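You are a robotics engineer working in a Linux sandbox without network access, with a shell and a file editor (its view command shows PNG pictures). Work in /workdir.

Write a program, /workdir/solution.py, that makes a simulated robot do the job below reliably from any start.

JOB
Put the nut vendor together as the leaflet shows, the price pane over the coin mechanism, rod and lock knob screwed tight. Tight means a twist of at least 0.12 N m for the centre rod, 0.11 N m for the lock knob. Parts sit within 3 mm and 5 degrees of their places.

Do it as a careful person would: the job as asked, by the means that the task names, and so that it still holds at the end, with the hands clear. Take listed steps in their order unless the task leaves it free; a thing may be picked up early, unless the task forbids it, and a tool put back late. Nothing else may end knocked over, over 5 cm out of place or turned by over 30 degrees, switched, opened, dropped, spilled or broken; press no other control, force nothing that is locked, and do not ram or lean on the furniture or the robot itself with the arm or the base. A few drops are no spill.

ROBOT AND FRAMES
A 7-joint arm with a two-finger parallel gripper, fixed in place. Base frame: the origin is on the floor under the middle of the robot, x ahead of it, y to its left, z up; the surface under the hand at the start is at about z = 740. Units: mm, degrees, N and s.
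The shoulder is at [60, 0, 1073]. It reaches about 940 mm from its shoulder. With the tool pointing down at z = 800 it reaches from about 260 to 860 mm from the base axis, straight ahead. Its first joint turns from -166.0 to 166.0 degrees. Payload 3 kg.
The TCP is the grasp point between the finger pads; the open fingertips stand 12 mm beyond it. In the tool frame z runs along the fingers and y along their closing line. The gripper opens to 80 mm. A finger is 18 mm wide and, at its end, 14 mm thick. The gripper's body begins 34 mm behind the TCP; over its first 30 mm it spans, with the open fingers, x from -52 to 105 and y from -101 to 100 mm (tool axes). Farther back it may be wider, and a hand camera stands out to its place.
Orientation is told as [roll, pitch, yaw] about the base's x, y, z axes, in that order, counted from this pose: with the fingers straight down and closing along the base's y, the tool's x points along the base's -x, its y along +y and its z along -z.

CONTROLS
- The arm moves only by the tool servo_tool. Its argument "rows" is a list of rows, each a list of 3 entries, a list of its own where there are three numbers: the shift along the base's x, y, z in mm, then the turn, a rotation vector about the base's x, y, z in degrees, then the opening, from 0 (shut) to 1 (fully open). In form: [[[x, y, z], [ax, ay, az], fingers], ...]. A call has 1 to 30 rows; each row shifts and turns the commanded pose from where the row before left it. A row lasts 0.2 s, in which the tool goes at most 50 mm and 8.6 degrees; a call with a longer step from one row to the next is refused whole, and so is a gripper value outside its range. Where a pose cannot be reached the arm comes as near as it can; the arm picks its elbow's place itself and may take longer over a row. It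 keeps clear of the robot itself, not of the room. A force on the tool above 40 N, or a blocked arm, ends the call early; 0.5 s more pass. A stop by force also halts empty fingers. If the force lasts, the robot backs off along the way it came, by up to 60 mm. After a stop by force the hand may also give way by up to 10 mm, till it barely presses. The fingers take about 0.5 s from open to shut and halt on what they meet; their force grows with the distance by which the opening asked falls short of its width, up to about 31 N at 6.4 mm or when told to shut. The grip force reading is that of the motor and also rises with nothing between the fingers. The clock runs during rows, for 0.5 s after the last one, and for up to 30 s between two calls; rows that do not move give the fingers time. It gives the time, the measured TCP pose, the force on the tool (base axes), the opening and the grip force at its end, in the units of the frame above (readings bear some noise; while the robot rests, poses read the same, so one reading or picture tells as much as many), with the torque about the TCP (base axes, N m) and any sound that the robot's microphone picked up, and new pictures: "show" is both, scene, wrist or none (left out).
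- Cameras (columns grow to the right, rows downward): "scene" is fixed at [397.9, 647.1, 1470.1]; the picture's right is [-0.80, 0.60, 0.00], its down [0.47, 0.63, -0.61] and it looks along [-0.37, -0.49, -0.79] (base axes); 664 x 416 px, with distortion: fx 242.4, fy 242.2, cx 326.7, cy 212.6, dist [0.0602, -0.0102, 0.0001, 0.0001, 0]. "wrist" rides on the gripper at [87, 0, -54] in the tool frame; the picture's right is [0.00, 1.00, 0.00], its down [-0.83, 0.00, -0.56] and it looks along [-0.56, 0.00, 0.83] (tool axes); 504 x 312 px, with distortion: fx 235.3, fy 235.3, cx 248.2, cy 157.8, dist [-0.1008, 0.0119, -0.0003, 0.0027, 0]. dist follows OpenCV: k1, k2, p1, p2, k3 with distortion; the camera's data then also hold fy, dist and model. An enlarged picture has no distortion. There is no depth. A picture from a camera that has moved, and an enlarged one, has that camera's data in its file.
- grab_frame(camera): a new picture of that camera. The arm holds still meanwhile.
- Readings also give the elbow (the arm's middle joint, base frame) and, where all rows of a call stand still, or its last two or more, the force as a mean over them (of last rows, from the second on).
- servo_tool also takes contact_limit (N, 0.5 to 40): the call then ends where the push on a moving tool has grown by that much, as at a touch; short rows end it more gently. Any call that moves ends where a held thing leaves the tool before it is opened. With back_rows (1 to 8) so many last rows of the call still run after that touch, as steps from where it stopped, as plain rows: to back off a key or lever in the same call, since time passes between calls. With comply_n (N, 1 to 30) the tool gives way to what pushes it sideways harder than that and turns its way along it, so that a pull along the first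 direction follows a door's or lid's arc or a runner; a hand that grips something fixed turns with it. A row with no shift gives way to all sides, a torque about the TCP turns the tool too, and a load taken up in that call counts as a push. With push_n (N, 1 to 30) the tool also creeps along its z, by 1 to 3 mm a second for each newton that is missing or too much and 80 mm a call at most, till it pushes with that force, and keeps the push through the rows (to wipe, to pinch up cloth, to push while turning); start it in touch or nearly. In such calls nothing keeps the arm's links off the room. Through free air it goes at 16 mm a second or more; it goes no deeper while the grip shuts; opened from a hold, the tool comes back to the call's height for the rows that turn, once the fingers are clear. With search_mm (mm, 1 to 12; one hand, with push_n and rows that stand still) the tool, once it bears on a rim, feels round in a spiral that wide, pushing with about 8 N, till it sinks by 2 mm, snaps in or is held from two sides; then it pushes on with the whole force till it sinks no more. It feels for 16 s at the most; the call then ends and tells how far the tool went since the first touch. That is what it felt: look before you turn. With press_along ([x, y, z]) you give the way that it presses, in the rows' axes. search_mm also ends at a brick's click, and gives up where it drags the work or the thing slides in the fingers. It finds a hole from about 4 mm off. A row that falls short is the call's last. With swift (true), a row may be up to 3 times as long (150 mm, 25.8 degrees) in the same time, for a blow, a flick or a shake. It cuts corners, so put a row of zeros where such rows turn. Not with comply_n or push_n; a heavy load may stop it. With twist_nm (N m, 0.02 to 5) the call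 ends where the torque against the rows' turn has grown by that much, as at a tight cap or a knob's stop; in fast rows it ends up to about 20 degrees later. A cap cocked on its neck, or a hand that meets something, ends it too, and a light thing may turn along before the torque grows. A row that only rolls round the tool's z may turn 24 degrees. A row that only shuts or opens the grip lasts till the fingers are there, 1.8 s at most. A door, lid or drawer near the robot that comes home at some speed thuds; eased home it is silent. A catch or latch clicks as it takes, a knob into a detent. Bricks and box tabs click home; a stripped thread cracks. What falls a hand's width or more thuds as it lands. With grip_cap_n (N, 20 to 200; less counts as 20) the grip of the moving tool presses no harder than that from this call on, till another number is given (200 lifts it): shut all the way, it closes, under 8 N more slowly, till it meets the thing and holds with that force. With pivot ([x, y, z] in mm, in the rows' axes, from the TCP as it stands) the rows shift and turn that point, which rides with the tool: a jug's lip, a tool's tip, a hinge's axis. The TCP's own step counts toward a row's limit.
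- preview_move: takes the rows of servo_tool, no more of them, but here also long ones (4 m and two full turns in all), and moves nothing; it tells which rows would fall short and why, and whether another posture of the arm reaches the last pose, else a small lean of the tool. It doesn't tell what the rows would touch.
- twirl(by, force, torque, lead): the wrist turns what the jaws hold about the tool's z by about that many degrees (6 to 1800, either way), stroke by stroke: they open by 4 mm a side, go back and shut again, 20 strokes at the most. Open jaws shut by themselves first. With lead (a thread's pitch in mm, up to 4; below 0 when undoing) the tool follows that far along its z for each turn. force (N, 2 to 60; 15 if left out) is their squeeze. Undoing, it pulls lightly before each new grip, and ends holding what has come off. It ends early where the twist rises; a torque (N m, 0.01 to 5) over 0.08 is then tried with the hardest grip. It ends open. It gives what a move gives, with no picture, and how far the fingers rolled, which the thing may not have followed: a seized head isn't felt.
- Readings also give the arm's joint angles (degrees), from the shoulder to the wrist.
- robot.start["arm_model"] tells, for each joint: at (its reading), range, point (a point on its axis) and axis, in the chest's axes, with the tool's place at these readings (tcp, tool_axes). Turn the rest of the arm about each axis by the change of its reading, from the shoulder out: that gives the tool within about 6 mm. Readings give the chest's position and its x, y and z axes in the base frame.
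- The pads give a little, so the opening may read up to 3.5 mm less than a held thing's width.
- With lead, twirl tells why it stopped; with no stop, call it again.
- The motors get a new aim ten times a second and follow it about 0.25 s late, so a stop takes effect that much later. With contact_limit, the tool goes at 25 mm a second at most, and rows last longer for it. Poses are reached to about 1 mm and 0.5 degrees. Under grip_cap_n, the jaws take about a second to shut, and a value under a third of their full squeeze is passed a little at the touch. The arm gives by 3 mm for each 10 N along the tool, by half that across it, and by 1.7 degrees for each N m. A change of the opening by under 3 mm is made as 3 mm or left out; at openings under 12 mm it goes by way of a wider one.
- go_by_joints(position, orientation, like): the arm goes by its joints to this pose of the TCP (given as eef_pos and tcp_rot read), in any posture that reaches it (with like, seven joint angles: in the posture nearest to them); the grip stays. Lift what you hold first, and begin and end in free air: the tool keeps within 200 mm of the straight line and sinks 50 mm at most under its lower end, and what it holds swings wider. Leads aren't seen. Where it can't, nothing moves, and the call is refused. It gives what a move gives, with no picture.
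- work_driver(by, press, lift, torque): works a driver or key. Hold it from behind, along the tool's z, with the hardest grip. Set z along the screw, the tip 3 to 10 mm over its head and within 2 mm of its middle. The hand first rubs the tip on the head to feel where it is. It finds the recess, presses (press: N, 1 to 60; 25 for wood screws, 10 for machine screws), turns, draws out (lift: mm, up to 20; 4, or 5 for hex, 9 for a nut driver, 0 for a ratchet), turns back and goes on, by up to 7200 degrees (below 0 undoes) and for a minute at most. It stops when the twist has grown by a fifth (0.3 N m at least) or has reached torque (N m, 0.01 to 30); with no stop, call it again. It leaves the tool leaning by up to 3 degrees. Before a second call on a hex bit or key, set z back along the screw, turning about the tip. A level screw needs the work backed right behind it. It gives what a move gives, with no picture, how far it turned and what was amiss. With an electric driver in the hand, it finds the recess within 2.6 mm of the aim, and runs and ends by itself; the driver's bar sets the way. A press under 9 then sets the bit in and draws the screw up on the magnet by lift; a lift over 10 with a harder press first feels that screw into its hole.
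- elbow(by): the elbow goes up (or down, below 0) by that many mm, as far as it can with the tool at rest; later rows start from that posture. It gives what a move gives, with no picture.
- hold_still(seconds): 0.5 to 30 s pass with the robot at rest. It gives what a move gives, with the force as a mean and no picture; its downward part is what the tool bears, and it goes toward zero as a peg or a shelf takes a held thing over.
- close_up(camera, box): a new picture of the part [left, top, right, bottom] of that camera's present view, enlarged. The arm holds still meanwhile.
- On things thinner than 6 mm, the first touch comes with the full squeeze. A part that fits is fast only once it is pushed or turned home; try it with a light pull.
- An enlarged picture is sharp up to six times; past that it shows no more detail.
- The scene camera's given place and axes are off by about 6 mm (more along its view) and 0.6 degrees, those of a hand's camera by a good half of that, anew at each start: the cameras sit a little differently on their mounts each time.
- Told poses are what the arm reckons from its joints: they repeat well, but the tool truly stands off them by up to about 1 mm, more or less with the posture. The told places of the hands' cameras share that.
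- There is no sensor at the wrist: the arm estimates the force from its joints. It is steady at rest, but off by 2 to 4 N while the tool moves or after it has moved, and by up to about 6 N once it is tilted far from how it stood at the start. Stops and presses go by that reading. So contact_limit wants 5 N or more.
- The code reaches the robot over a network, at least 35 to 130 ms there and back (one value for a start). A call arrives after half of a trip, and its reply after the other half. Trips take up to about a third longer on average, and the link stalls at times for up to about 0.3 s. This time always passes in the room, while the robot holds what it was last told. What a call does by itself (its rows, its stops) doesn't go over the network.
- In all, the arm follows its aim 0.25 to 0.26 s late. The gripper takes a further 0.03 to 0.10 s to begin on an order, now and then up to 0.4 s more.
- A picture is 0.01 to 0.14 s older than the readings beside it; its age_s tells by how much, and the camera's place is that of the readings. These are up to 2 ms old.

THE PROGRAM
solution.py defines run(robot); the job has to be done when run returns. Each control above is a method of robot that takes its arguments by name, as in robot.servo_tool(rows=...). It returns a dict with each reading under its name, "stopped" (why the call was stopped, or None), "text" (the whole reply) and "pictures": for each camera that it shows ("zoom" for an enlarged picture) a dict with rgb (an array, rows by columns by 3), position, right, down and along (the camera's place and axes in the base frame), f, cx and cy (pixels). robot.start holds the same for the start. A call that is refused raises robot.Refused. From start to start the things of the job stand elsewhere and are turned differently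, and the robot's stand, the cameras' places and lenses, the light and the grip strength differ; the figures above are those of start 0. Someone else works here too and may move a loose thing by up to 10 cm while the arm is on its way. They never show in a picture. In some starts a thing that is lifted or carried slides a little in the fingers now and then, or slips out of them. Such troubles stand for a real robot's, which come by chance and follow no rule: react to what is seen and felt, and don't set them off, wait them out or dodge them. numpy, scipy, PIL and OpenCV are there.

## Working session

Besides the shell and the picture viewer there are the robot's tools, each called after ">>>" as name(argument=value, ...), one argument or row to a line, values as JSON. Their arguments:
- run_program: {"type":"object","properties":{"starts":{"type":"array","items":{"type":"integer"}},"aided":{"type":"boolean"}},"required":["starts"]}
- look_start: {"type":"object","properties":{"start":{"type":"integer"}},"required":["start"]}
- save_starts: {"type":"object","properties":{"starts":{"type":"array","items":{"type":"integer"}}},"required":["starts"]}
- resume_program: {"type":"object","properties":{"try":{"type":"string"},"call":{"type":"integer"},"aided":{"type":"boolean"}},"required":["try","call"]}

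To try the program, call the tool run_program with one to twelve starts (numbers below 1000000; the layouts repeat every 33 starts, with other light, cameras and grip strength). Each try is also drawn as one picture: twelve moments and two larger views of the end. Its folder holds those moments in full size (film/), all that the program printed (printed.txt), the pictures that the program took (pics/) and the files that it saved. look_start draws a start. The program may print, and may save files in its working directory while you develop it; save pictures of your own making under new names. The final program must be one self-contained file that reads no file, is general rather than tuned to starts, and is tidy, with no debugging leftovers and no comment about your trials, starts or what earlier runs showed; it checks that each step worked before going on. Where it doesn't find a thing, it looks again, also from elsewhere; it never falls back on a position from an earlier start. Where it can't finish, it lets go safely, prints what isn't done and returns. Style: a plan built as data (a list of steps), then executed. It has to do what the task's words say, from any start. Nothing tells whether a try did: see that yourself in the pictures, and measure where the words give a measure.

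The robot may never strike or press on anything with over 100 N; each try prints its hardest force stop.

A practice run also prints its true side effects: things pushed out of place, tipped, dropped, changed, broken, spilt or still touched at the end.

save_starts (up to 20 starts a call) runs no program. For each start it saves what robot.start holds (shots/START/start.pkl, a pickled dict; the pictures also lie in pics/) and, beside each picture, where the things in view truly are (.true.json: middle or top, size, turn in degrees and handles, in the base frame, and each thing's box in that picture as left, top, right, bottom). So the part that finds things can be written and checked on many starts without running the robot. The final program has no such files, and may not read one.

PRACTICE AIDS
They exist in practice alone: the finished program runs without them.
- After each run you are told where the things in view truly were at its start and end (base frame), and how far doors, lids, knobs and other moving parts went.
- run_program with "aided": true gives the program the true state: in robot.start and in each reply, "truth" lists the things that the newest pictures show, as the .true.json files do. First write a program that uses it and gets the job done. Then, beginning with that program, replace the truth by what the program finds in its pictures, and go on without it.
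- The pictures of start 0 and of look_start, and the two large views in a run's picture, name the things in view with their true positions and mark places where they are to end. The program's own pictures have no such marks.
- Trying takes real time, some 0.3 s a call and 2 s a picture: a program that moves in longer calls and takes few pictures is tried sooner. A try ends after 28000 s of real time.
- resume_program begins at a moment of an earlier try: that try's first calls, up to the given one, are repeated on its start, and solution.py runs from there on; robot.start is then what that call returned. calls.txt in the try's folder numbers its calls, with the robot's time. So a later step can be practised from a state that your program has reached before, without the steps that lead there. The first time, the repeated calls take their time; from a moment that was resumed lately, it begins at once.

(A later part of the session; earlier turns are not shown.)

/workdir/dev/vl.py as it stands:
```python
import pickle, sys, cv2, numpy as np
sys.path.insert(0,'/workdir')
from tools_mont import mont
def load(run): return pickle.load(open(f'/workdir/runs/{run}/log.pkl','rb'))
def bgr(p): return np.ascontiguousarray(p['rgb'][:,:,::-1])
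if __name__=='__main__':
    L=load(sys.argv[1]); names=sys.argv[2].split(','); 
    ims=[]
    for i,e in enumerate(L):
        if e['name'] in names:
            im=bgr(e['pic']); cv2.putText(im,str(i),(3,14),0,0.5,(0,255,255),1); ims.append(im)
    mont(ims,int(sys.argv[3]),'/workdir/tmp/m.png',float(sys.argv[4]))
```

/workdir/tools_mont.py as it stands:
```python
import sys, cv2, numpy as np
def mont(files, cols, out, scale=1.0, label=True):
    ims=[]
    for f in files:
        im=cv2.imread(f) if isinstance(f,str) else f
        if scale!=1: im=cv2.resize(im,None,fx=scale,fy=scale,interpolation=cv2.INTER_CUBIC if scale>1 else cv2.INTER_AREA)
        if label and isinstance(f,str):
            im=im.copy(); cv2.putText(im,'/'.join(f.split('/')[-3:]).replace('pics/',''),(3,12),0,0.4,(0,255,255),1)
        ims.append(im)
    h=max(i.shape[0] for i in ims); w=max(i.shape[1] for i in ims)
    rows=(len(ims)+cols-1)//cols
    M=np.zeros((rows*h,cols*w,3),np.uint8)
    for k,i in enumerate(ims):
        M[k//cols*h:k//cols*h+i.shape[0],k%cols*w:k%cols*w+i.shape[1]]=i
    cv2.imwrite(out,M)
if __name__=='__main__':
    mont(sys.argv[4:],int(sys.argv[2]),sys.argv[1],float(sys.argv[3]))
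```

>>> run_program(
  starts=[7],
  aided=true,
)

```text
start 7: the program ran to its end; ended at 68 s after 96 calls; force stops 0; side effects: none; picture: runs/007_start7/film.png
truly, at the start (base frame, mm): coin drawer middle [395.0, -514.0, 775.0], turned 33.0 degrees; coin mechanism middle [422.0, -696.0, 762.0], turned 180.0 degrees; hopper deck middle [570.0, -49.0, 761.0], turned -111.0 degrees; portion wheel middle [342.0, -77.0, 752.0], turned 114.0 degrees; portion sleeve middle [552.0, 246.0, 750.0], turned -35.0 degrees; portion sleeve middle [384.0, 171.0, 750.0], turned 157.0 degrees; portion sleeve middle [382.0, 58.0, 750.0], turned -112.0 degrees; chute cover middle [305.0, -264.0, 750.0], turned -163.0 degrees; corner post middle [588.0, -604.0, 800.0], turned -83.0 degrees; corner post middle [595.0, -659.0, 800.0], turned -83.0 degrees; corner post middle [638.0, -598.0, 800.0], turned -83.0 degrees; corner post middle [645.0, -653.0, 800.0], turned -83.0 degrees; clear pane middle [640.0, -449.0, 791.0], turned -78.0 degrees; clear pane middle [605.0, -456.0, 791.0], turned -78.0 degrees; clear pane middle [570.0, -463.0, 791.0], turned -78.0 degrees; price pane middle [534.0, -470.0, 791.0], turned -78.0 degrees
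truly, at the end (base frame, mm): coin drawer middle [395.0, -514.0, 775.0], turned 33.0 degrees; coin mechanism middle [422.0, -696.0, 762.0], turned 180.0 degrees; hopper deck middle [570.0, -49.0, 761.0], turned -111.0 degrees; portion wheel middle [342.0, -77.0, 752.0], turned 114.0 degrees; portion sleeve middle [552.0, 246.0, 750.0], turned -35.0 degrees; portion sleeve middle [384.0, 171.0, 750.0], turned 157.0 degrees; portion sleeve middle [382.0, 58.0, 750.0], turned -112.0 degrees; chute cover middle [305.0, -264.0, 750.0], turned -163.0 degrees; corner post middle [588.0, -604.0, 800.0], turned -83.0 degrees; corner post middle [595.0, -659.0, 800.0], turned -83.0 degrees; corner post middle [638.0, -598.0, 800.0], turned -83.0 degrees; corner post middle [645.0, -653.0, 800.0], turned -83.0 degrees; clear pane middle [640.0, -449.0, 791.0], turned -78.0 degrees; clear pane middle [605.0, -456.0, 791.0], turned -78.0 degrees; clear pane middle [570.0, -463.0, 791.0], turned -78.0 degrees; price pane middle [534.0, -470.0, 791.0], turned -78.0 degrees
.1, 0.3, -0.1] [0.8, -0.7, -0.7] 44.2
[0.  0.3 0. ] 1 err [ 0.  -1.4 -0.4] [-0.1, 0.3, -0.1] [0.7, -0.8, -0.6] 45.0
[0.  0.3 0. ] 1 err [ 0.  -1.7 -0.4] [-0.1, 0.3, -0.1] [0.7, -0.7, -0.7] 45.7
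[0.  0.3 0. ] 1 err [-0.1 -0.9 -0.6] [-0.1, 0.3, -0.1] [0.9, -1.2, -0.9] 46.5
[0.  0.3 0. ] 1 err [-0.1 -1.3 -0.6] [-0.1, 0.3, -0.1] [1.0, -1.2, -0.9] 47.2
[0.  0.3 0. ] 1 err [-0.1 -1.6 -0.6] [-0.1, 0.3, -0.1] [1.0, -1.2, -0.9] 47.9
[-0.  -0.3 -0. ] 1 err [-0.1 -1.3 -0.6] [-0.1, 0.3, -0.1] [0.9, -1.2, -1.0] 48.7
[-0.  -0.3 -0. ] 1 err [-0.1 -1.  -0.6] [-0.1, 0.3, -0.1] [1.0, -1.2, -0.9] 49.4
[-0.  -0.3 -0. ] 1 err [-0.1 -0.7 -0.6] [-0.1, 0.3, -0.1] [1.0, -1.2, -0.8] 50.2
[-0.  -0.3 -0. ] 1 err [-0.2 -1.4 -0.4] [-0.1, 0.3, -0.1] [0.5, -0.7, -0.8] 50.9
[-0.  -0.3 -0. ] 1 err [-0.2 -1.1 -0.5] [-0.1, 0.3, -0.1] [0.5, -0.7, -0.8] 51.7
[-0.  -0.3 -0. ] 1 err [-0.2 -0.8 -0.5] [-0.1, 0.3, -0.1] [0.5, -0.7, -0.8] 52.4
[-0.  -0.3 -0. ] 1 err [ 0.  -1.4 -0.5] [-0.1, 0.3, -0.1] [0.6, -0.3, -0.5] 53.4
[-0.  -0.3 -0. ] 1 err [-0.1 -1.1 -0.5] [-0.1, 0.3, -0.1] [0.6, -0.3, -0.4] 54.2
[ 0.  0. -2.] 1 err [ 0.  -1.1 -0.6] [-0.1, 0.3, -0.1] [0.3, -0.1, 0.4] 55.0
[ 0.  0. -2.] 1 err [-0.2 -0.9 -1. ] [-0.1, 0.3, -0.1] [-0.1, -0.4, 1.1] 55.7
[ 0.  0. -2.] 1 err [-0.1 -1.1 -0.1] [-0.1, 0.3, -0.1] [0.3, -0.5, 1.2] 56.5
[ 0.  0. -2.] 1 err [-0.1 -1.2 -0.5] [-0.1, 0.3, -0.1] [0.7, -0.7, 1.2] 57.2
[ 0.  0. -2.] 1 err [-0.1 -1.  -0.5] [-0.1, 0.3, -0.1] [0.5, -0.9, 1.8] 58.0
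[ 0.  0. -2.] 1 err [-0.1 -1.  -0.8] [-0.1, 0.3, -0.1] [0.5, -0.4, 2.1] 58.7
[ 0.   0.3 -2. ] 1 err [ 0.  -1.3  0.1] [-0.1, 0.3, -0.1] [0.6, -0.8, 2.2] 59.5
[ 0.   0.3 -2. ] 1 err [ 0.  -1.  -0.5] [-0.1, 0.3, -0.1] [0.6, -0.8, 1.5] 60.2
[ 0.   0.3 -2. ] 1 err [-0.3 -0.6 -0.5] [-0.1, 0.3, -0.1] [0.5, -1.6, 1.6] 61.0
[ 0.   0.3 -2. ] 1 err [-0.3 -0.8 -0.5] [-0.1, 0.3, -0.1] [0.1, -1.5, 1.7] 61.7
[ 0.   0.3 -2. ] 1 err [-0.4 -1.2 -0.8] [-0.1, 0.3, -0.1] [0.3, -1.3, 1.8] 62.5
[ 0.   0.3 -2. ] 1 err [-0.4 -1.4 -0.6] [-0.1, 0.3, -0.1] [0.3, -1.0, 1.6] 63.2
[ 0.3  0.  -2. ] 1 err [-0.6 -1.4 -0.8] [-0.1, 0.3, -0.1] [0.3, -0.7, 1.5] 64.0
[ 0.3  0.  -2. ] 1 err [ 0.2 -1.3 -0.6] [-0.1, 0.3, -0.1] [0.2, -0.6, 1.0] 64.7
[ 0.3  0.  -2. ] 1 err [-0.3 -1.3 -0.7] [-0.1, 0.3, -0.1] [0.3, -0.7, 1.6] 65.5
[ 0.3  0.  -2. ] 1 err [-0.5 -1.2 -0.8] [-0.1, 0.3, -0.1] [0.5, -0.9, 1.6] 66.2
[ 0.3  0.  -2. ] 1 err [ 0.3 -1.2 -0.6] [-0.1, 0.3, -0.1] [-0.5, -1.3, 0.8] 67.0
[ 0.3  0.  -2. ] 1 err [-0.2 -1.  -0.9] [-0.1, 0.3, -0.1] [0.0, -1.3, 1.3] 67.7
```

```bash
cd /workdir; d=$(ls runs|tail -1); head -50 runs/$d/printed.txt;  python3 dev/vl.py $d leaf 3 1.3; cp tmp/m.png tmp/m1.png;  python3 dev/vl.py $d fing,fing2 2 1.5; cp tmp/m.png tmp/m2.png
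```

```text
[0, 0, 504, 312] (313, 504, 3) 194.3 251.8 157.9
[100, 0, 412, 312] (313, 504, 3) 213.6 244.9 158.0
[200, 0, 300, 312] (313, 504, 3) 223.5 250.5 158.0
[0, 100, 504, 200] (313, 504, 3) 204.6 250.9 164.0
[200, 100, 300, 200] (313, 504, 3) 727.9 246.6 180.7
[150, 100, 250, 162] (313, 504, 3) 1153.3 495.2 291.0
[150.5, 100.5, 250.5, 162.5] (313, 504, 3) 1154.4 492.8 288.7
[150, 100, 170, 112] (313, 504, 3) 3051.2 1423.2 842.7
[100, 130, 184, 182] (313, 504, 3) 1304.3 863.3 166.6
[160, 130, 244, 182] (313, 504, 3) 1383.8 528.8 167.2
[100, 165, 184, 217] (313, 504, 3) 1290.4 859.5 -35.1
[160, 165, 244, 217] (313, 504, 3) 1375.8 528.6 -42.0
[220, 165, 304, 217] (313, 504, 3) 1396.5 169.3 -42.7
[280, 165, 364, 217] (313, 504, 3) 1360.3 -183.8 -40.9
[280, 120, 364, 172] (313, 504, 3) 1368.1 -184.9 226.5
1 80.0 0.1
[60, 180, 440, 312] (313, 504, 3) 275.4 252.2 86.7
0.5 40.0 0.1
[60, 180, 440, 312] (313, 504, 3) 275.4 252.2 86.7
0.2 16.1 0.1
[60, 180, 440, 312] (313, 504, 3) 275.4 252.2 86.7
0 0.0 23.4
[60, 180, 440, 312] (313, 504, 3) 275.4 252.2 86.7
[70, 210, 200, 300] (313, 504, 3) 689.0 617.0 -154.6
[310, 210, 440, 300] (313, 504, 3) 692.8 -154.0 -155.4
[  0.   0. -20.] 3 err [-0.7 -1.4 -0.1] [0.0, -0.1, 0.0] [0.5, 0.2, 0.1] 15.3
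[ 0.  0. -5.] 2 err [-0.5 -1.5 -0.8] [0.0, -0.1, 0.0] [-0.5, 0.3, 0.4] 16.2
[ 0.  0. -5.] 2 err [-0.9 -1.6 -0.6] [0.0, -0.1, 0.0] [-0.5, -0.1, 0.0] 17.2
[0. 0. 0.] 3 err [-0.8 -1.6 -0.4] [0.0, -0.1, 0.0] [-0.6, 0.0, 0.2] 18.3
[ 0.  0. 30.] 2 err [-0.9 -0.5 -0.3] [0.0, -0.2, 0.0] [-0.9, 0.0, -1.6] 19.3
[  0.   0. -20.] 3 err [-0.6 -0.7 -0.3] [0.0, -0.1, 0.0] [0.1, 1.1, 1.6] 20.4
[ 0.  0. -5.] 2 err [-0.4 -0.8 -0.3] [0.0, -0.1, 0.0] [-0.3, 1.4, 1.6] 21.4
[ 0.  0. -5.] 2 err [-0.6 -0.8 -0.2] [0.0, -0.1, 0.0] [-0.9, 1.5, 1.9] 22.3
[0. 0. 0.] 3 err [-0.5 -0.8  0. ] [0.0, -0.1, 0.0] [-0.9, 1.5, 1.9] 23.5
[ 0.  0. 30.] 2 err [-0.6 -0.6 -0.4] [0.0, -0.2, 0.0] [-0.3, 1.0, -0.6] 24.4
[  0.   0. -20.] 3 err [-0.5 -0.9 -0.6] [0.0, -0.1, 0.0] [0.1, 0.6, 2.2] 25.6
[ 0.  0. -5.] 2 err [-0.4 -1.  -1. ] [0.0, -0.1, 0.0] [-0.3, 0.7, 2.1] 26.5
[ 0.  0. -5.] 2 err [-0.6 -0.7 -0.7] [0.0, -0.1, 0.0] [0.1, 0.2, 2.0] 27.5
[0. 0. 0.] 3 err [-0.5 -0.7 -0.4] [0.0, -0.1, 0.0] [0.2, 0.3, 2.0] 28.6
[ 0.  0. 30.] 2 err [-0.2 -1.5 -0.8] [-0.1, 0.3, 0.0] [0.8, -0.2, -0.8] 30.0
[0.3 0.  0. ] 1 err [-0.6 -1.4 -0.4] [-0.1, 0.3, -0.1] [0.2, -0.2, -0.7] 30.7
[0.3 0.  0. ] 1 err [ 0.  -1.1 -0.3] [-0.1, 0.3, -0.1] [-0.2, 0.0, -0.4] 31.5
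[0.3 0.  0. ] 1 err [-0.4 -1.1 -0.3] [-0.1, 0.3, -0.1] [-0.2, 0.0, -0.4] 32.2
[0.3 0.  0. ] 1 err [-0.7 -1.1 -0.3] [-0.1, 0.3, -0.1] [-0.2, 0.0, -0.4] 33.0
[0.3 0.  0. ] 1 err [-0.1 -0.9 -0.4] [-0.1, 0.3, -0.1] [-0.3, -0.1, -0.3] 33.7
[0.3 0.  0. ] 1 err [-0.4 -0.9 -0.4] [-0.1, 0.3, -0.1] [-0.3, -0.1, -0.4] 34.5
[0.3 0.  0. ] 1 err [-0.7 -0.9 -0.4] [-0.1, 0.3, -0.1] [-0.3, -0.1, -0.4] 35.2
[0.3 0.  0. ] 1 err [-1.  -0.9 -0.4] [-0.1, 0.3, -0.1] [-0.2, -0.1, -0.4] 36.0
[-0.3 -0.  -0. ] 1 err [-0.7 -0.9 -0.4] [-0.1, 0.3, -0.1] [-0.3, -0.1, -0.3] 36.7
[-0.3 -0.  -0. ] 1 err [-0.4 -0.9 -0.4] [-0.1, 0.3, -0.1] [-0.3, -0.1, -0.4] 37.5
```

View /workdir/tmp/m1.png

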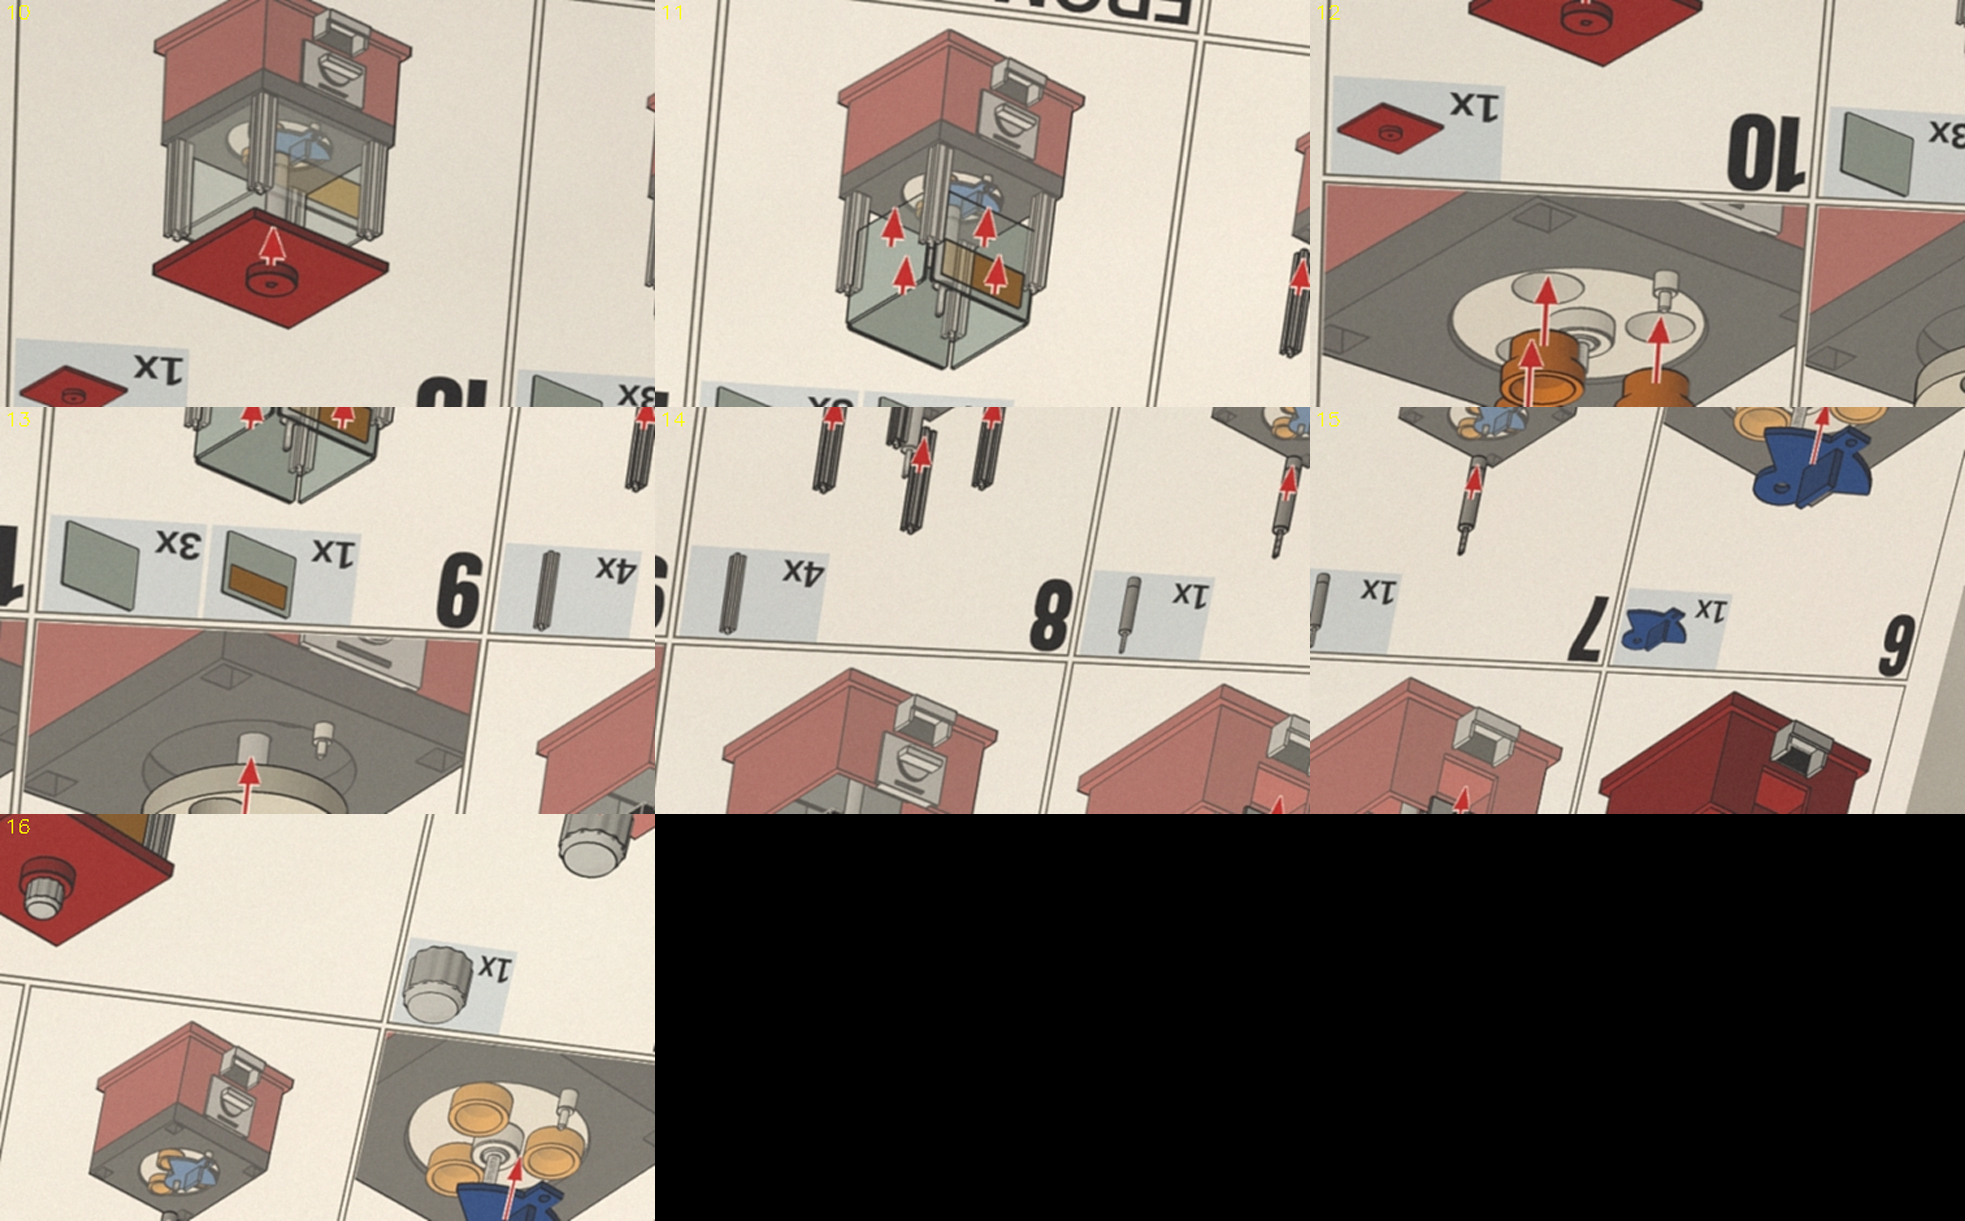

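View /workdir/tmp/m2.png

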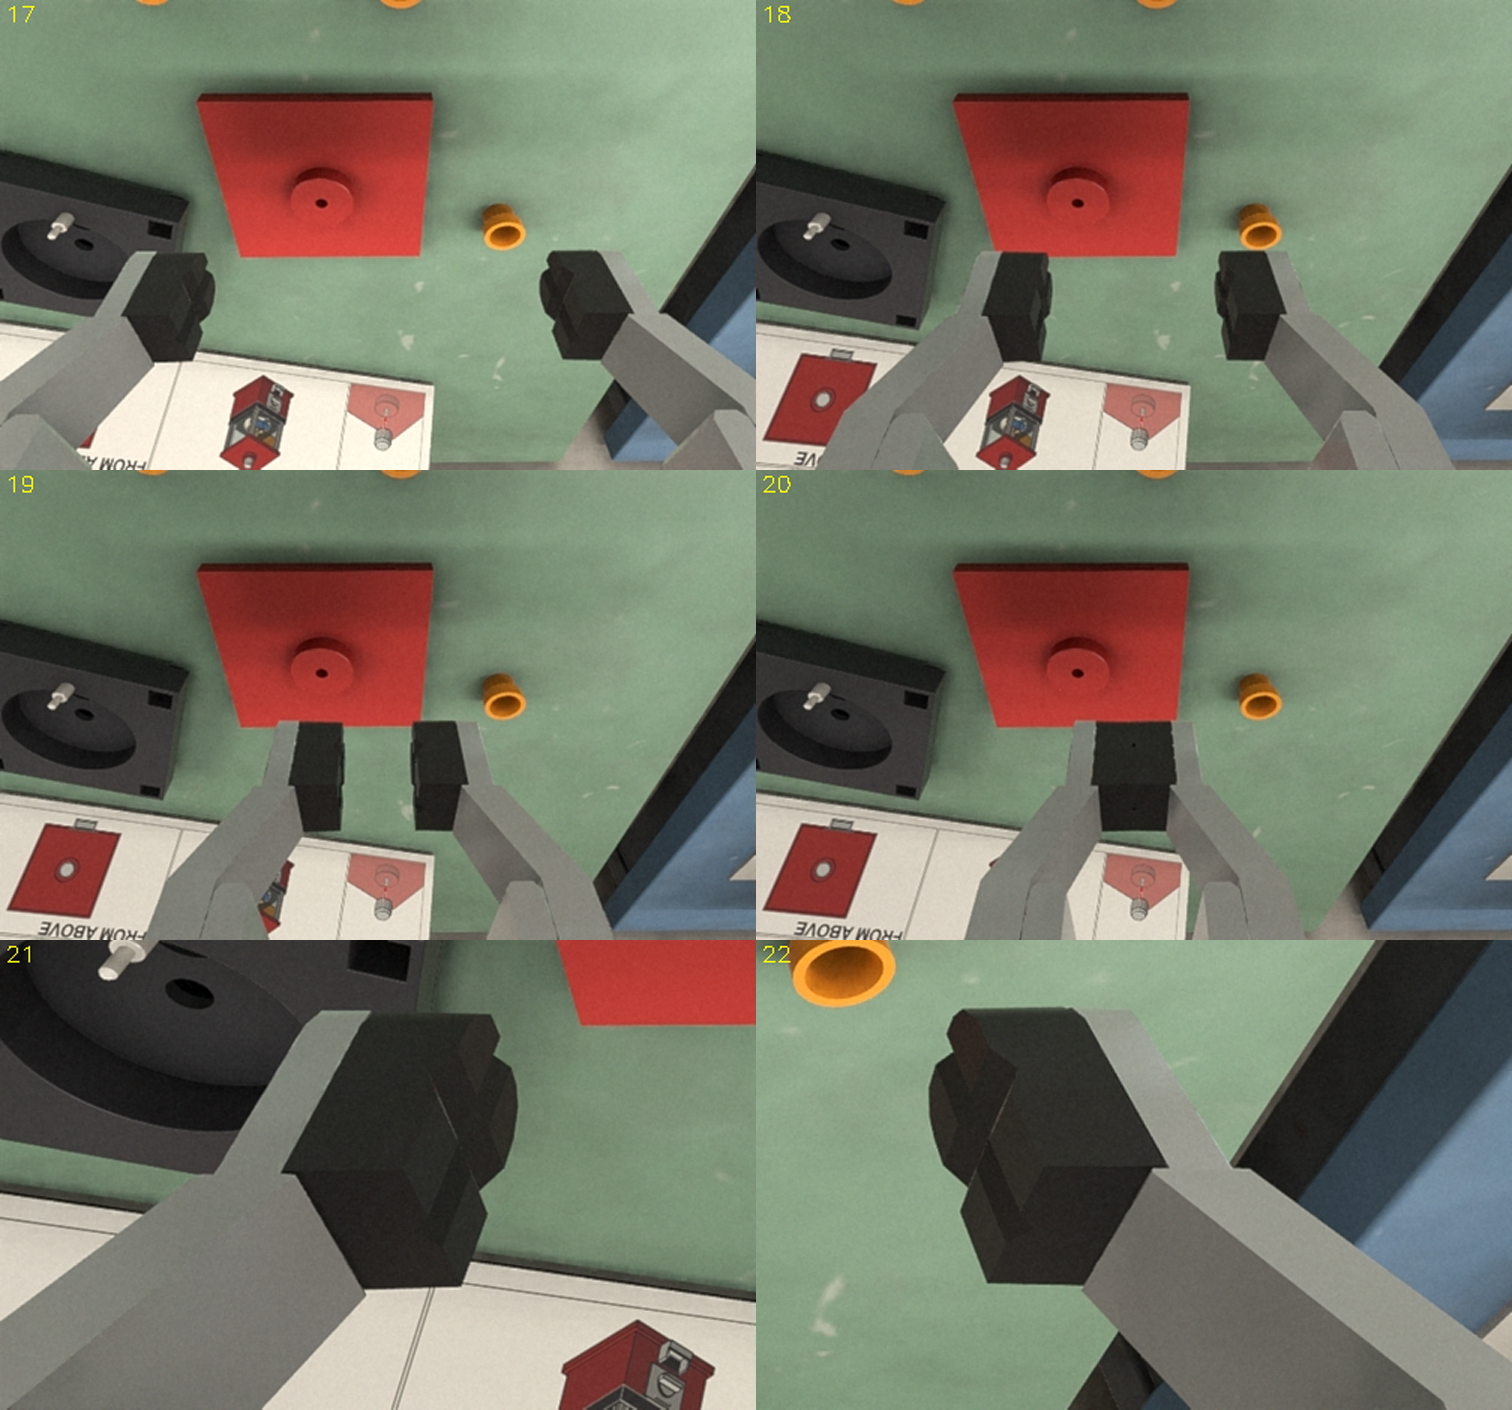

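```bash
cd /workdir
cat > dev/p1_geom.py <<'E'
import copy
import itertools

import cv2
import numpy as np
from scipy.spatial.transform import Rotation

TABLE = 740.0
UP = np.array([0.0, 0.0, 1.0])


# ---------------------------------------------------------------- poses

def pose(x=0.0, y=0.0, z=0.0, yaw=0.0):
    c, s = np.cos(np.radians(yaw)), np.sin(np.radians(yaw))
    return np.array([[c, -s, 0, x], [s, c, 0, y], [0, 0, 1, z], [0, 0, 0, 1.0]])


def frame(rot=np.eye(3), at=(0, 0, 0)):
    T = np.eye(4)
    T[:3, :3], T[:3, 3] = rot, at
    return T


def turn(vector):
    return Rotation.from_rotvec(np.asarray(vector, float), degrees=True).as_matrix()


def turn_between(A, B):
    """Rotation vector (degrees, base axes) that takes pose A's axes to pose B's."""
    return Rotation.from_matrix(B[:3, :3] @ A[:3, :3].T).as_rotvec(degrees=True)


def inv(T):
    return frame(T[:3, :3].T, -T[:3, :3].T @ T[:3, 3])


def apply(T, points):
    return np.asarray(points, float) @ T[:3, :3].T + T[:3, 3]


def shifted(T, by):
    return frame(T[:3, :3], T[:3, 3] + by)


def nudged(T, step, about):
    """T shifted by step[:3] and turned by step[3:] (degrees) about a point."""
    R = turn(step[3:])
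    return frame(R @ T[:3, :3], about + R @ (T[:3, 3] - about) + step[:3])


def yaw_of(T):
    return np.degrees(np.arctan2(T[1, 0] - T[0, 1], T[0, 0] + T[1, 1]))


def lean_of(T):
    return np.degrees(np.arccos(np.clip(T[2, 2], -1, 1)))


def wrap(angle, period=360.0):
    return (angle + period / 2) % period - period / 2


def norm(v):
    return np.linalg.norm(v, axis=-1)


def unit(v):
    return v / np.maximum(norm(v), 1e-9)[..., None]


# ---------------------------------------------------------------- shapes

class Prism:
    """An upright prism, round or with a convex outline; a hole if cut."""

    def __init__(self, z0, z1, outline=None, centre=None, radius=None, cut=False, edges="tbs"):
        self.z0, self.z1, self.cut, self.edges = z0, z1, cut, edges
        self.outline, self.centre, self.radius = outline, centre, radius
        if outline is not None:
            side = unit(np.roll(outline, -1, 0) - outline)
            self.normals = np.c_[side[:, 1], -side[:, 0]]
            self.offsets = (self.normals * outline).sum(1)
            low, high = outline.min(0), outline.max(0)
        else:
            low, high = centre - radius, centre + radius
        self.low, self.high = np.r_[low, z0], np.r_[high, z1]

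    def holds(self, p):
        inside = (p[:, 2] >= self.z0) & (p[:, 2] <= self.z1)
        q = p[inside, :2]
        if self.outline is None:
            inside[inside] = ((q - self.centre) ** 2).sum(1) <= self.radius ** 2
        else:
            inside[inside] = (q @ self.normals.T <= self.offsets).all(1)
        return inside

    def samples(self, gap):
        """Points and directions along the top (t), bottom (b) and upright (s) edges."""
        def line(a, b):
            n = int(norm(b - a) / gap + 0.937)
            share = (np.arange(n) + 0.5)[:, None] / max(n, 1)
            return np.c_[a + share * (b - a), np.tile(unit(b - a), (n, 1))]

        out = [np.zeros((0, 6))]
        for z in [z for key, z in (("t", self.z1), ("b", self.z0)) if key in self.edges]:
            if self.outline is None:
                n = max(16, int(2 * np.pi * self.radius / gap + 0.437))
                a = (np.arange(n) + 0.5) * 2 * np.pi / n
                ring = self.centre + self.radius * np.c_[np.cos(a), np.sin(a)]
                out.append(np.c_[ring, np.full(n, z), -np.sin(a), np.cos(a), np.zeros(n)])
            else:
                out += [line(np.r_[a, z], np.r_[b, z]) for a, b in zip(self.outline, np.roll(self.outline, -1, 0))]
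        if self.outline is not None and "s" in self.edges:
            out += [line(np.r_[a, self.z0], np.r_[a, self.z1]) for a in self.outline]
        return np.vstack(out)


def block(x0, x1, y0, y1, z0, z1, **more):
    (x0, x1), (y0, y1) = sorted((x0, x1)), sorted((y0, y1))
    return Prism(z0, z1, outline=np.array([[x0, y0], [x1, y0], [x1, y1], [x0, y1]], float), **more)


def square(side, z0, z1, x=0.0, y=0.0, **more):
    return block(x - side / 2, x + side / 2, y - side / 2, y + side / 2, z0, z1, **more)


def disc(diameter, z0, z1, x=0.0, y=0.0, **more):
    return Prism(z0, z1, centre=np.array([x, y], float), radius=diameter / 2, **more)


class Shape:
    """Prisms added and cut in their order, with the outer edges that a picture can show."""

    def __init__(self, prisms, gap=2.0, clear=False):
        self.prisms, self.gap, self.clear = prisms, gap, clear
        solid = [p for p in prisms if not p.cut]
        self.low, self.high = np.min([p.low for p in solid], 0), np.max([p.high for p in solid], 0)
        self.middle = (self.low + self.high) / 2
        self.corners = np.array(list(itertools.product(*zip(self.low, self.high))))
        rows = np.vstack([p.samples(gap) for p in prisms])
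        p, t = rows[:, :3], rows[:, 3:]
        a = unit(np.cross(t, np.where(np.abs(t[:, 2:]) > 0.5, [0.8, 0.6, 0], UP)))
        angles = np.radians(np.arange(16) * 22.5 + 11)[:, None, None]
        ring = np.cos(angles) * a + np.sin(angles) * np.cross(t, a)
        filled = self.holds((p + 0.2 * ring).reshape(-1, 3)).reshape(16, -1)
        self.kept = (filled.sum(0) > 0) & (filled.sum(0) < 7)
        outward = -unit((ring * filled[..., None]).sum(0))
        self.points, self.tangents, self.outward = p[self.kept], t[self.kept], outward[self.kept]

    def holds(self, p):
        inside = np.zeros(len(p), bool)
        for prism in self.prisms:
            inside[prism.holds(p)] = not prism.cut
        return inside

    def edges_from(self, eye):
        """The edges, with the flanks of round pieces as seen from the eye (own axes)."""
        out = [np.c_[self.points, self.tangents, self.outward]]
        for c in self.prisms:
            if c.outline is None and not c.cut and "s" in c.edges:
                d = eye[:2] - c.centre
                if norm(d) > 2 * c.radius:
                    n = int((c.z1 - c.z0) / self.gap + 0.937)
                    z = c.z0 + (np.arange(n) + 0.5) / n * (c.z1 - c.z0)
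                    for side in (-1, 1):
                        a = np.arctan2(d[1], d[0]) + side * np.arccos(c.radius / norm(d))
                        r = np.array([np.cos(a), np.sin(a)])
                        out.append(np.c_[np.tile(c.centre + c.radius * r, (n, 1)), z, np.tile(np.r_[UP, r, 0], (n, 1))])
        out = np.vstack(out)
        return out[:, :3], out[:, 3:6], out[:, 6:]

    def hides(self, points, eye):
        """Which of the points this shape hides from the eye (own axes)."""
        hidden = np.zeros(len(points), bool)
        ray = unit(eye - points)
        ray[np.abs(ray) < 1e-9] = 1e-9
        a, b = (self.low - points) / ray, (self.high - points) / ray
        near = np.maximum(np.minimum(a, b).max(1), 0)
        far = np.minimum(np.maximum(a, b).min(1), norm(eye - points))
        through = np.flatnonzero(far > near)
        if len(through) and not self.clear:
            steps = np.r_[0.1, 0.5, 1.0, np.arange(1.8, (far - near)[through].max(), 1.6)]
            along = near[through, None] + steps
            rows, cols = np.nonzero(along < far[through, None])
            hit = self.holds(points[through[rows]] + along[rows, cols, None] * ray[through[rows]])
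            hidden[through[rows[hit]]] = True
        return hidden
E
cat > dev/p2_vision.py <<'E'


# ---------------------------------------------------------------- pictures and fitting

class View:
    """A picture without distortion, its camera's pose, and the things that hide others in it."""

    def __init__(self, picture, mount=np.eye(4), screens=()):
        self.rgb, self.f = picture["rgb"], picture["f"]
        self.centre = np.array([picture["cx"], picture["cy"]]) - 0.5
        axes = np.array([picture["right"], picture["down"], picture["along"]]).T
        self.told = frame(Rotation.from_matrix(axes).as_matrix(), picture["position"])
        self.pose = self.told @ mount
        self.size = np.array(self.rgb.shape[1::-1])
        self.screens = list(screens)
        self.smooth = cv2.GaussianBlur(self.rgb.astype(np.float32), (0, 0), 0.7)

    @property
    def eye(self):
        return self.pose[:3, 3]

    def project(self, points):
        q = (points - self.eye) @ self.pose[:3, :3]
        return q[..., :2] / np.maximum(q[..., 2:], 1.0) * self.f + self.centre

    def ground(self, pixels, z):
        """Where the pixels' rays meet the level z."""
        pixels = np.asarray(pixels, float)
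        ray = np.concatenate([(pixels - self.centre) / self.f, np.ones(pixels.shape[:-1] + (1,))], -1) @ self.pose[:3, :3].T
        return self.eye + ray * (z - self.eye[2]) / np.minimum(ray[..., 2:], -1e-3)

    def within(self, pixels, margin=3):
        return ((pixels > margin) & (pixels < self.size - 1 - margin)).all(-1)

    def scale(self, point):
        """Pixels to a millimetre at that point."""
        return self.f / max((point - self.eye) @ self.pose[:3, 2], 1.0)

    def colours(self, pixels):
        flat = pixels.reshape(len(pixels), -1, 2).astype(np.float32)
        got = cv2.remap(self.smooth, flat, None, cv2.INTER_CUBIC, borderMode=cv2.BORDER_REPLICATE)
        return got.reshape(pixels.shape[:-1] + (3,))

    def hidden(self, points, others=()):
        out = np.zeros(len(points), bool)
        for shape, T in [*others, *self.screens]:
            out |= shape.hides(apply(inv(T), points), apply(inv(T), self.eye))
        return out

    def visible(self, shape, T, others=(), margin=3):
        """The shape's edge points and directions (own axes) that this view shows."""
        p, t, outward = shape.edges_from(apply(inv(T), self.eye))
        keep = self.within(self.project(apply(T, p)), margin)
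        keep &= norm(np.cross(unit(apply(inv(T), self.eye) - p), t)) > 0.2
        keep[keep] = ~self.hidden(apply(T, p[keep] + 0.15 * outward[keep]), [(shape, T), *others])
        return p[keep], t[keep]

    def lines(self, T, p, t):
        """Pixels of edge points and the unit normals of their edges in the picture."""
        at = self.project(apply(T, p))
        along = unit(self.project(apply(T, p + 0.1 * t)) - at)
        return at, np.c_[-along[:, 1], along[:, 0]]

    def edges_near(self, at, normal, reach):
        """For each point, the offset to the likeliest edge along its normal, and that edge's strength."""
        steps = np.arange(-reach - 1.5, reach + 1.6, 0.5)
        along = np.c_[normal[:, 1], -normal[:, 0]]
        grid = at[:, None] + steps[:, None] * normal[:, None]
        strip = np.mean([self.colours(grid + k * along[:, None]) for k in (-1.5, 0, 1.5)], 0)
        slope = norm(strip[:, 2:] - strip[:, :-2])
        steps = steps[2:-2]
        left, mid, right = slope[:, :-2], slope[:, 1:-1], slope[:, 2:]
        strength = np.clip((mid - 1.5) / (mid + 5.0), 0, 1) * ((mid >= left) & (mid > right))
        best = np.argmax(strength * np.exp(-0.5 * (steps / (0.8 * reach)) ** 2), 1)
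        pick = np.arange(len(at)), best
        bend = np.minimum(left[pick] - 2 * mid[pick] + right[pick], -1e-6)
        return steps[best] + np.clip(0.25 * (left[pick] - right[pick]) / bend, -0.5, 0.5), strength[pick]

    def responses(self, spread):
        """For eight edge directions, how clearly such an edge runs within `spread` pixels."""
        gx, gy = (cv2.Sobel(self.smooth, -1, *d, ksize=3) / 8 for d in ((1, 0), (0, 1)))
        slopes = [norm(gx * np.cos(a) + gy * np.sin(a)) for a in np.arange(8) * np.pi / 8]
        size = 2 * int(spread) + 1
        kernel = cv2.getStructuringElement(cv2.MORPH_ELLIPSE, (size, size))
        out = []
        for k, slope in enumerate(slopes):
            clean = np.maximum(slope - 1.5 * slopes[k - 4] - 1.5, 0).astype(np.float32)
            out.append(cv2.GaussianBlur(cv2.dilate(clean / (clean + 5), kernel), (0, 0), 0.5 + 0.5 * spread))
        return np.array(out)


def scan(view, shape, T, span, yaws=(0,), others=(), count=14, keep=1):
    """Tries level shifts up to `span` and the given turns; gives the best (score, pose) pairs."""
    about = apply(T, shape.middle)
    grid = np.linspace(-span, span, 2 * count + 1)
    shifts = np.array([(x, y, 0) for x in grid for y in grid])
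    maps = view.responses(0.6 * span / count * view.scale(about))
    found = []
    for yaw in yaws:
        turned = nudged(T, np.array([0, 0, 0, 0, 0, yaw]), apply(T, (0, 0, 0)))
        p, t = view.visible(shape, turned, others)
        if len(p) < 12:
            continue
        p, t = p[::1 + len(p) // 220], t[::1 + len(p) // 220]
        normal = view.lines(turned, p, t)[1]
        bins = np.round(np.arctan2(normal[:, 1], normal[:, 0]) * 8 / np.pi).astype(int) % 8
        at = view.project(apply(turned, p) + shifts[:, None])
        u, v = np.clip(np.round(at), 0, view.size - 1).astype(int).transpose(2, 0, 1)
        score = np.where(view.within(at, 0), maps[bins, v, u], 0.1).mean(1)
        found.append((float(score.max()), shifted(turned, shifts[score.argmax()])))
    return sorted(found, key=lambda pair: -pair[0])[:keep]


def tukey(error, width):
    return np.clip(1 - (error / width) ** 2, 0, 1) ** 2


class Fit:
    """A fitted pose: `share` of its visible edge points lie on edges; `spread` is its uncertainty."""

    def __init__(self, T, share=0.0, points=0, spread=None):
        self.pose, self.share, self.points, self.spread = T, share, points, spread


def fit(views, shape, T, slack, others=(), reaches=(6, 4, 2.5, 1.5, 1.5), about=None, axes=np.eye(3), prior=None):
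    """Draws the shape's edges onto those in the views.

    slack: the expected error of `prior` (T if left out), as shifts (mm) and turns
    (degrees) about the point `about` of the shape, along `axes`.
    """
    prior = T if prior is None else prior
    about = shape.middle if about is None else about
    both = np.kron(np.eye(2), axes)
    stiff = both @ np.diag(1 / np.maximum(np.asarray(slack, float), 1e-3) ** 2) @ both.T
    for k, reach in enumerate(reaches):
        if k in (0, 2):
            seen = [view.visible(shape, T, others) for view in views]
        total = sum(len(p) for p, _ in seen)
        if total < 10:
            return Fit(prior)
        pivot = apply(T, about)
        rows, errors, weights = [], [], []
        for view, (p, t) in zip(views, seen):
            if len(p):
                at, normal = view.lines(T, p, t)
                offset, strength = view.edges_near(at, normal, reach)
                moved = [view.project(apply(nudged(T, step, pivot), p)) for step in 0.01 * np.eye(6)]
                rows.append(((np.array(moved) - at) * normal).sum(-1).T / 0.01)
                errors.append(offset)
                weights.append(strength)
        J, error, strength = np.vstack(rows), np.concatenate(errors), np.concatenate(weights)
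        off = np.r_[pivot - apply(prior, about), turn_between(prior, T)]
        step = np.zeros(6)
        for width in (1.5 * reach, 1.0 * reach, 0.7 * reach, 0.7 * reach):
            w = strength * tukey(error - J @ step, width) * min(1.0, 60 / total) / 0.35 ** 2
            H = J.T @ (J * w[:, None]) + stiff
            step = np.linalg.solve(H, J.T @ (w * error) - stiff @ off)
        T = nudged(T, step, pivot)
    share = np.mean((np.abs(error - J @ step) < 0.9) & (strength > 0.2))
    return Fit(T, float(share), total, np.sqrt(np.diag(np.linalg.inv(H))))
E
cat > dev/core.py <<'E'
import pickle,sys,os
for _f in ('p1_geom','p2_vision'): exec(open(f'/workdir/dev/{_f}.py').read())
sys.path.insert(0,'/workdir')
from tools_mont import mont
def load(run): return pickle.load(open(f'/workdir/runs/{run}/log.pkl','rb'))
def draw(view,items,scale=2,others=(),crop=None,text=None):
    im=cv2.resize(np.ascontiguousarray(view.rgb[:,:,::-1]),None,fx=scale,fy=scale,interpolation=cv2.INTER_CUBIC)
    allp=[]
    for shape,T in items:
        p,t=view.visible(shape,T,others)
        if not len(p): continue
        at,n=view.lines(T,p,t); off,st=view.edges_near(at,n,1.5); allp.append(at)
        for a,o,s in zip(at,off,st):
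            c=(0,255,0) if abs(o)<0.9 and s>0.2 else (255,0,255)
            q=((a+0.5)*scale-0.5)*16
            cv2.circle(im,(int(q[0]),int(q[1])),12,c,-1,cv2.LINE_AA,4)
    if crop is not None and allp:
        a=np.vstack(allp)*scale; lo=np.maximum(a.min(0)-crop,0).astype(int); hi=(a.max(0)+crop).astype(int); im=np.ascontiguousarray(im[lo[1]:hi[1],lo[0]:hi[0]])
    if text: cv2.putText(im,text,(3,14),0,0.5,(0,255,255),1)
    return im
def ortho(view,T,xr,yr,ppm=6,grid=10):
    "picture on the plane z=0 of frame T"
    xs=np.arange(xr[0],xr[1],1/ppm); ys=np.arange(yr[1],yr[0],-1/ppm)
    X,Y=np.meshgrid(xs,ys); P=apply(T,np.stack([X,Y,0*X],-1)); uv=view.project(P).astype(np.float32)
    im=cv2.remap(np.ascontiguousarray(view.rgb[:,:,::-1]),uv,None,cv2.INTER_CUBIC); ov=im.copy()
    for x in np.arange(np.ceil(xr[0]/grid)*grid,xr[1],grid):
        u=int(round((x-xr[0])*ppm)); cv2.line(ov,(u,0),(u,im.shape[0]),(0,255,255),1); cv2.putText(im,'%g'%x,(u+2,10),0,0.35,(0,255,255),1);cv2.putText(ov,'%g'%x,(u+2,10),0,0.35,(0,255,255),1)
    for y in np.arange(np.ceil(yr[0]/grid)*grid,yr[1],grid):
        v=int(round((yr[1]-y)*ppm)); cv2.line(ov,(0,v),(im.shape[1],v),(0,255,255),1); cv2.putText(im,'%g'%y,(0,v-2),0,0.35,(0,255,255),1);cv2.putText(ov,'%g'%y,(0,v-2),0,0.35,(0,255,255),1)
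    return cv2.addWeighted(im,0.7,ov,0.3,0)
XZ=frame(np.array([[1,0,0],[0,0,-1],[0,1,0.]]))  # plane x,z
YZ=frame(np.array([[0,0,1],[1,0,0],[0,1,0.]]))  # plane y,z
def bundle(objs,mount=np.eye(4),free_mount=True,view_sigma=(0.35,0.03),reaches=(8,6,4,3,2,1.5,1.5,1.5),verbose=True):
    """objs: list of dict(make,dims,free,T,views,slack)."""
    allv=[]
    for o in objs:
        for v in o['views']:
            if not any(v is a for a in allv): allv.append(v)
    for v in allv: v.corr=getattr(v,'corr',np.zeros(6))
    def setp(v,m,c): v.pose=nudged(v.told@m,c,v.told[:3,3])
    idx={}; n=6
    for i,v in enumerate(allv): idx[id(v)]=n; n+=6
    for o in objs: o['i']=n; n+=6+len(o['free']); o.setdefault('T0',o['T'].copy()); o.setdefault('d0',dict(o['dims']))
    for reach in reaches:
        Js=[];E=[];W=[]
        for o in objs:
            sh=o['make'](**o['dims']); alts=[]
            for k in o['free']:
                alts.append(o['make'](**{**o['dims'],k:o['dims'][k]+1e-3}))
            T=o['T']; o['n']=0
            for v in o['views']:
                setp(v,mount,v.corr); eye=apply(inv(T),v.eye)
                p,t,ow=sh.edges_from(eye); keep=v.within(v.project(apply(T,p)))&(norm(np.cross(unit(eye-p),t))>0.2)
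                keep[keep]=~v.hidden(apply(T,p[keep]+0.15*ow[keep]),[(sh,T),*o.get('others',[])])
                if keep.sum()<5: continue
                p=p[keep];t=t[keep]; at,nn=v.lines(T,p,t); off,st=v.edges_near(at,nn,reach)
                J=np.zeros((len(p),n)); P=apply(T,p)
                for j,s in enumerate(0.01*np.eye(6)):
                    J[:,o['i']+j]=((v.project(apply(nudged(T,s,T[:3,3]),p))-at)*nn).sum(1)/0.01
                    setp(v,mount@frame(turn(s[3:]),s[:3]),v.corr); J[:,j]=((v.project(P)-at)*nn).sum(1)/0.01
                    setp(v,mount,v.corr+s); J[:,idx[id(v)]+j]=((v.project(P)-at)*nn).sum(1)/0.01
                    setp(v,mount,v.corr)
                for j,a in enumerate(alts):
                    q=a.edges_from(eye)[0]
                    if len(q)!=len(keep): continue
                    J[:,o['i']+6+j]=np.clip(((v.project(apply(T,q[keep]))-at)*nn).sum(1)/1e-3,-50,50)
                Js.append(J);E.append(off);W.append(st)
        J=np.vstack(Js);e=np.concatenate(E);st=np.concatenate(W)
        pr=np.zeros(n);cur=np.zeros(n)
        pr[:6]=1/np.array([4,4,4,.5,.5,.5])**2 if free_mount else 1e8
        if free_mount: cur[:6]=np.r_[mount[:3,3],turn_between(np.eye(4),mount)]
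        for v in allv: i=idx[id(v)]; pr[i:i+6]=1/np.repeat(view_sigma,3)**2; cur[i:i+6]=v.corr
        for o in objs:
            i=o['i']; pr[i:i+6]=1/np.array(o['slack'],float)**2; cur[i:i+6]=np.r_[o['T'][:3,3]-o['T0'][:3,3],turn_between(o['T0'],o['T'])]
            pr[i+6:i+6+len(o['free'])]=1/2**2; cur[i+6:i+6+len(o['free'])]=[o['dims'][k]-o['d0'][k] for k in o['free']]
        s=np.zeros(n)
        for wd in (1.5,1,0.7,0.7):
            w=st*tukey(e-J@s,wd*reach)*0.2/0.35**2; H=J.T@(J*w[:,None])+np.diag(pr); s=np.linalg.solve(H,J.T@(w*e)-pr*cur)
        mount=mount@frame(turn(s[3:6]),s[:3])
        for v in allv: v.corr=v.corr+s[idx[id(v)]:idx[id(v)]+6]; setp(v,mount,v.corr)
        for o in objs:
            i=o['i']; o['T']=nudged(o['T'],s[i:i+6],o['T'][:3,3])
            for j,k in enumerate(o['free']): o['dims'][k]+=s[i+6+j]
    sd=np.sqrt(np.diag(np.linalg.inv(H))); r=e-J@s
    if verbose:
        print('share',np.mean((abs(r)<0.9)&(st>0.2)).round(2),'rms',np.std(r[(abs(r)<0.9)&(st>0.2)]).round(2),'mount',mount[:3,3].round(2),turn_between(np.eye(4),mount).round(3),sd[:6].round(2))
        for o in objs:
            print(o['make'].__name__,o['T'][:3,3].round(2),round(yaw_of(o['T']),2),'lean',round(lean_of(o['T']),2),' '.join(f"{k}={o['dims'][k]:.2f}({sd[o['i']+6+j]:.2f})" for j,k in enumerate(o['free'])))
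    return mount
E
cat > tmp/a.py <<'E'
import sys; sys.path.insert(0,'/workdir/dev')
from core import *
L=load('006_start7'); V=[View(e['pic']) for e in L]
B=pose(453,-240,740,-90)
ims=[ortho(V[0],B@pose(z=84),(-80,80),(-90,70),4),ortho(V[1],B@pose(y=-65)@XZ,(-80,80),(-10,150),4),ortho(V[2],B@YZ,(-80,80),(-10,150),4),
 ortho(V[5],pose(570,-49,765,-111),(-80,80),(-80,80),4),ortho(V[8],pose(570,-49,740,-111)@YZ,(-80,80),(-60,100),4),ortho(V[10],pose(545,115,750,0),(-100,60),(-60,100),4)]
mont(ims,3,'tmp/m.png')
E
python3 tmp/a.py
```

```text
(no output)
```

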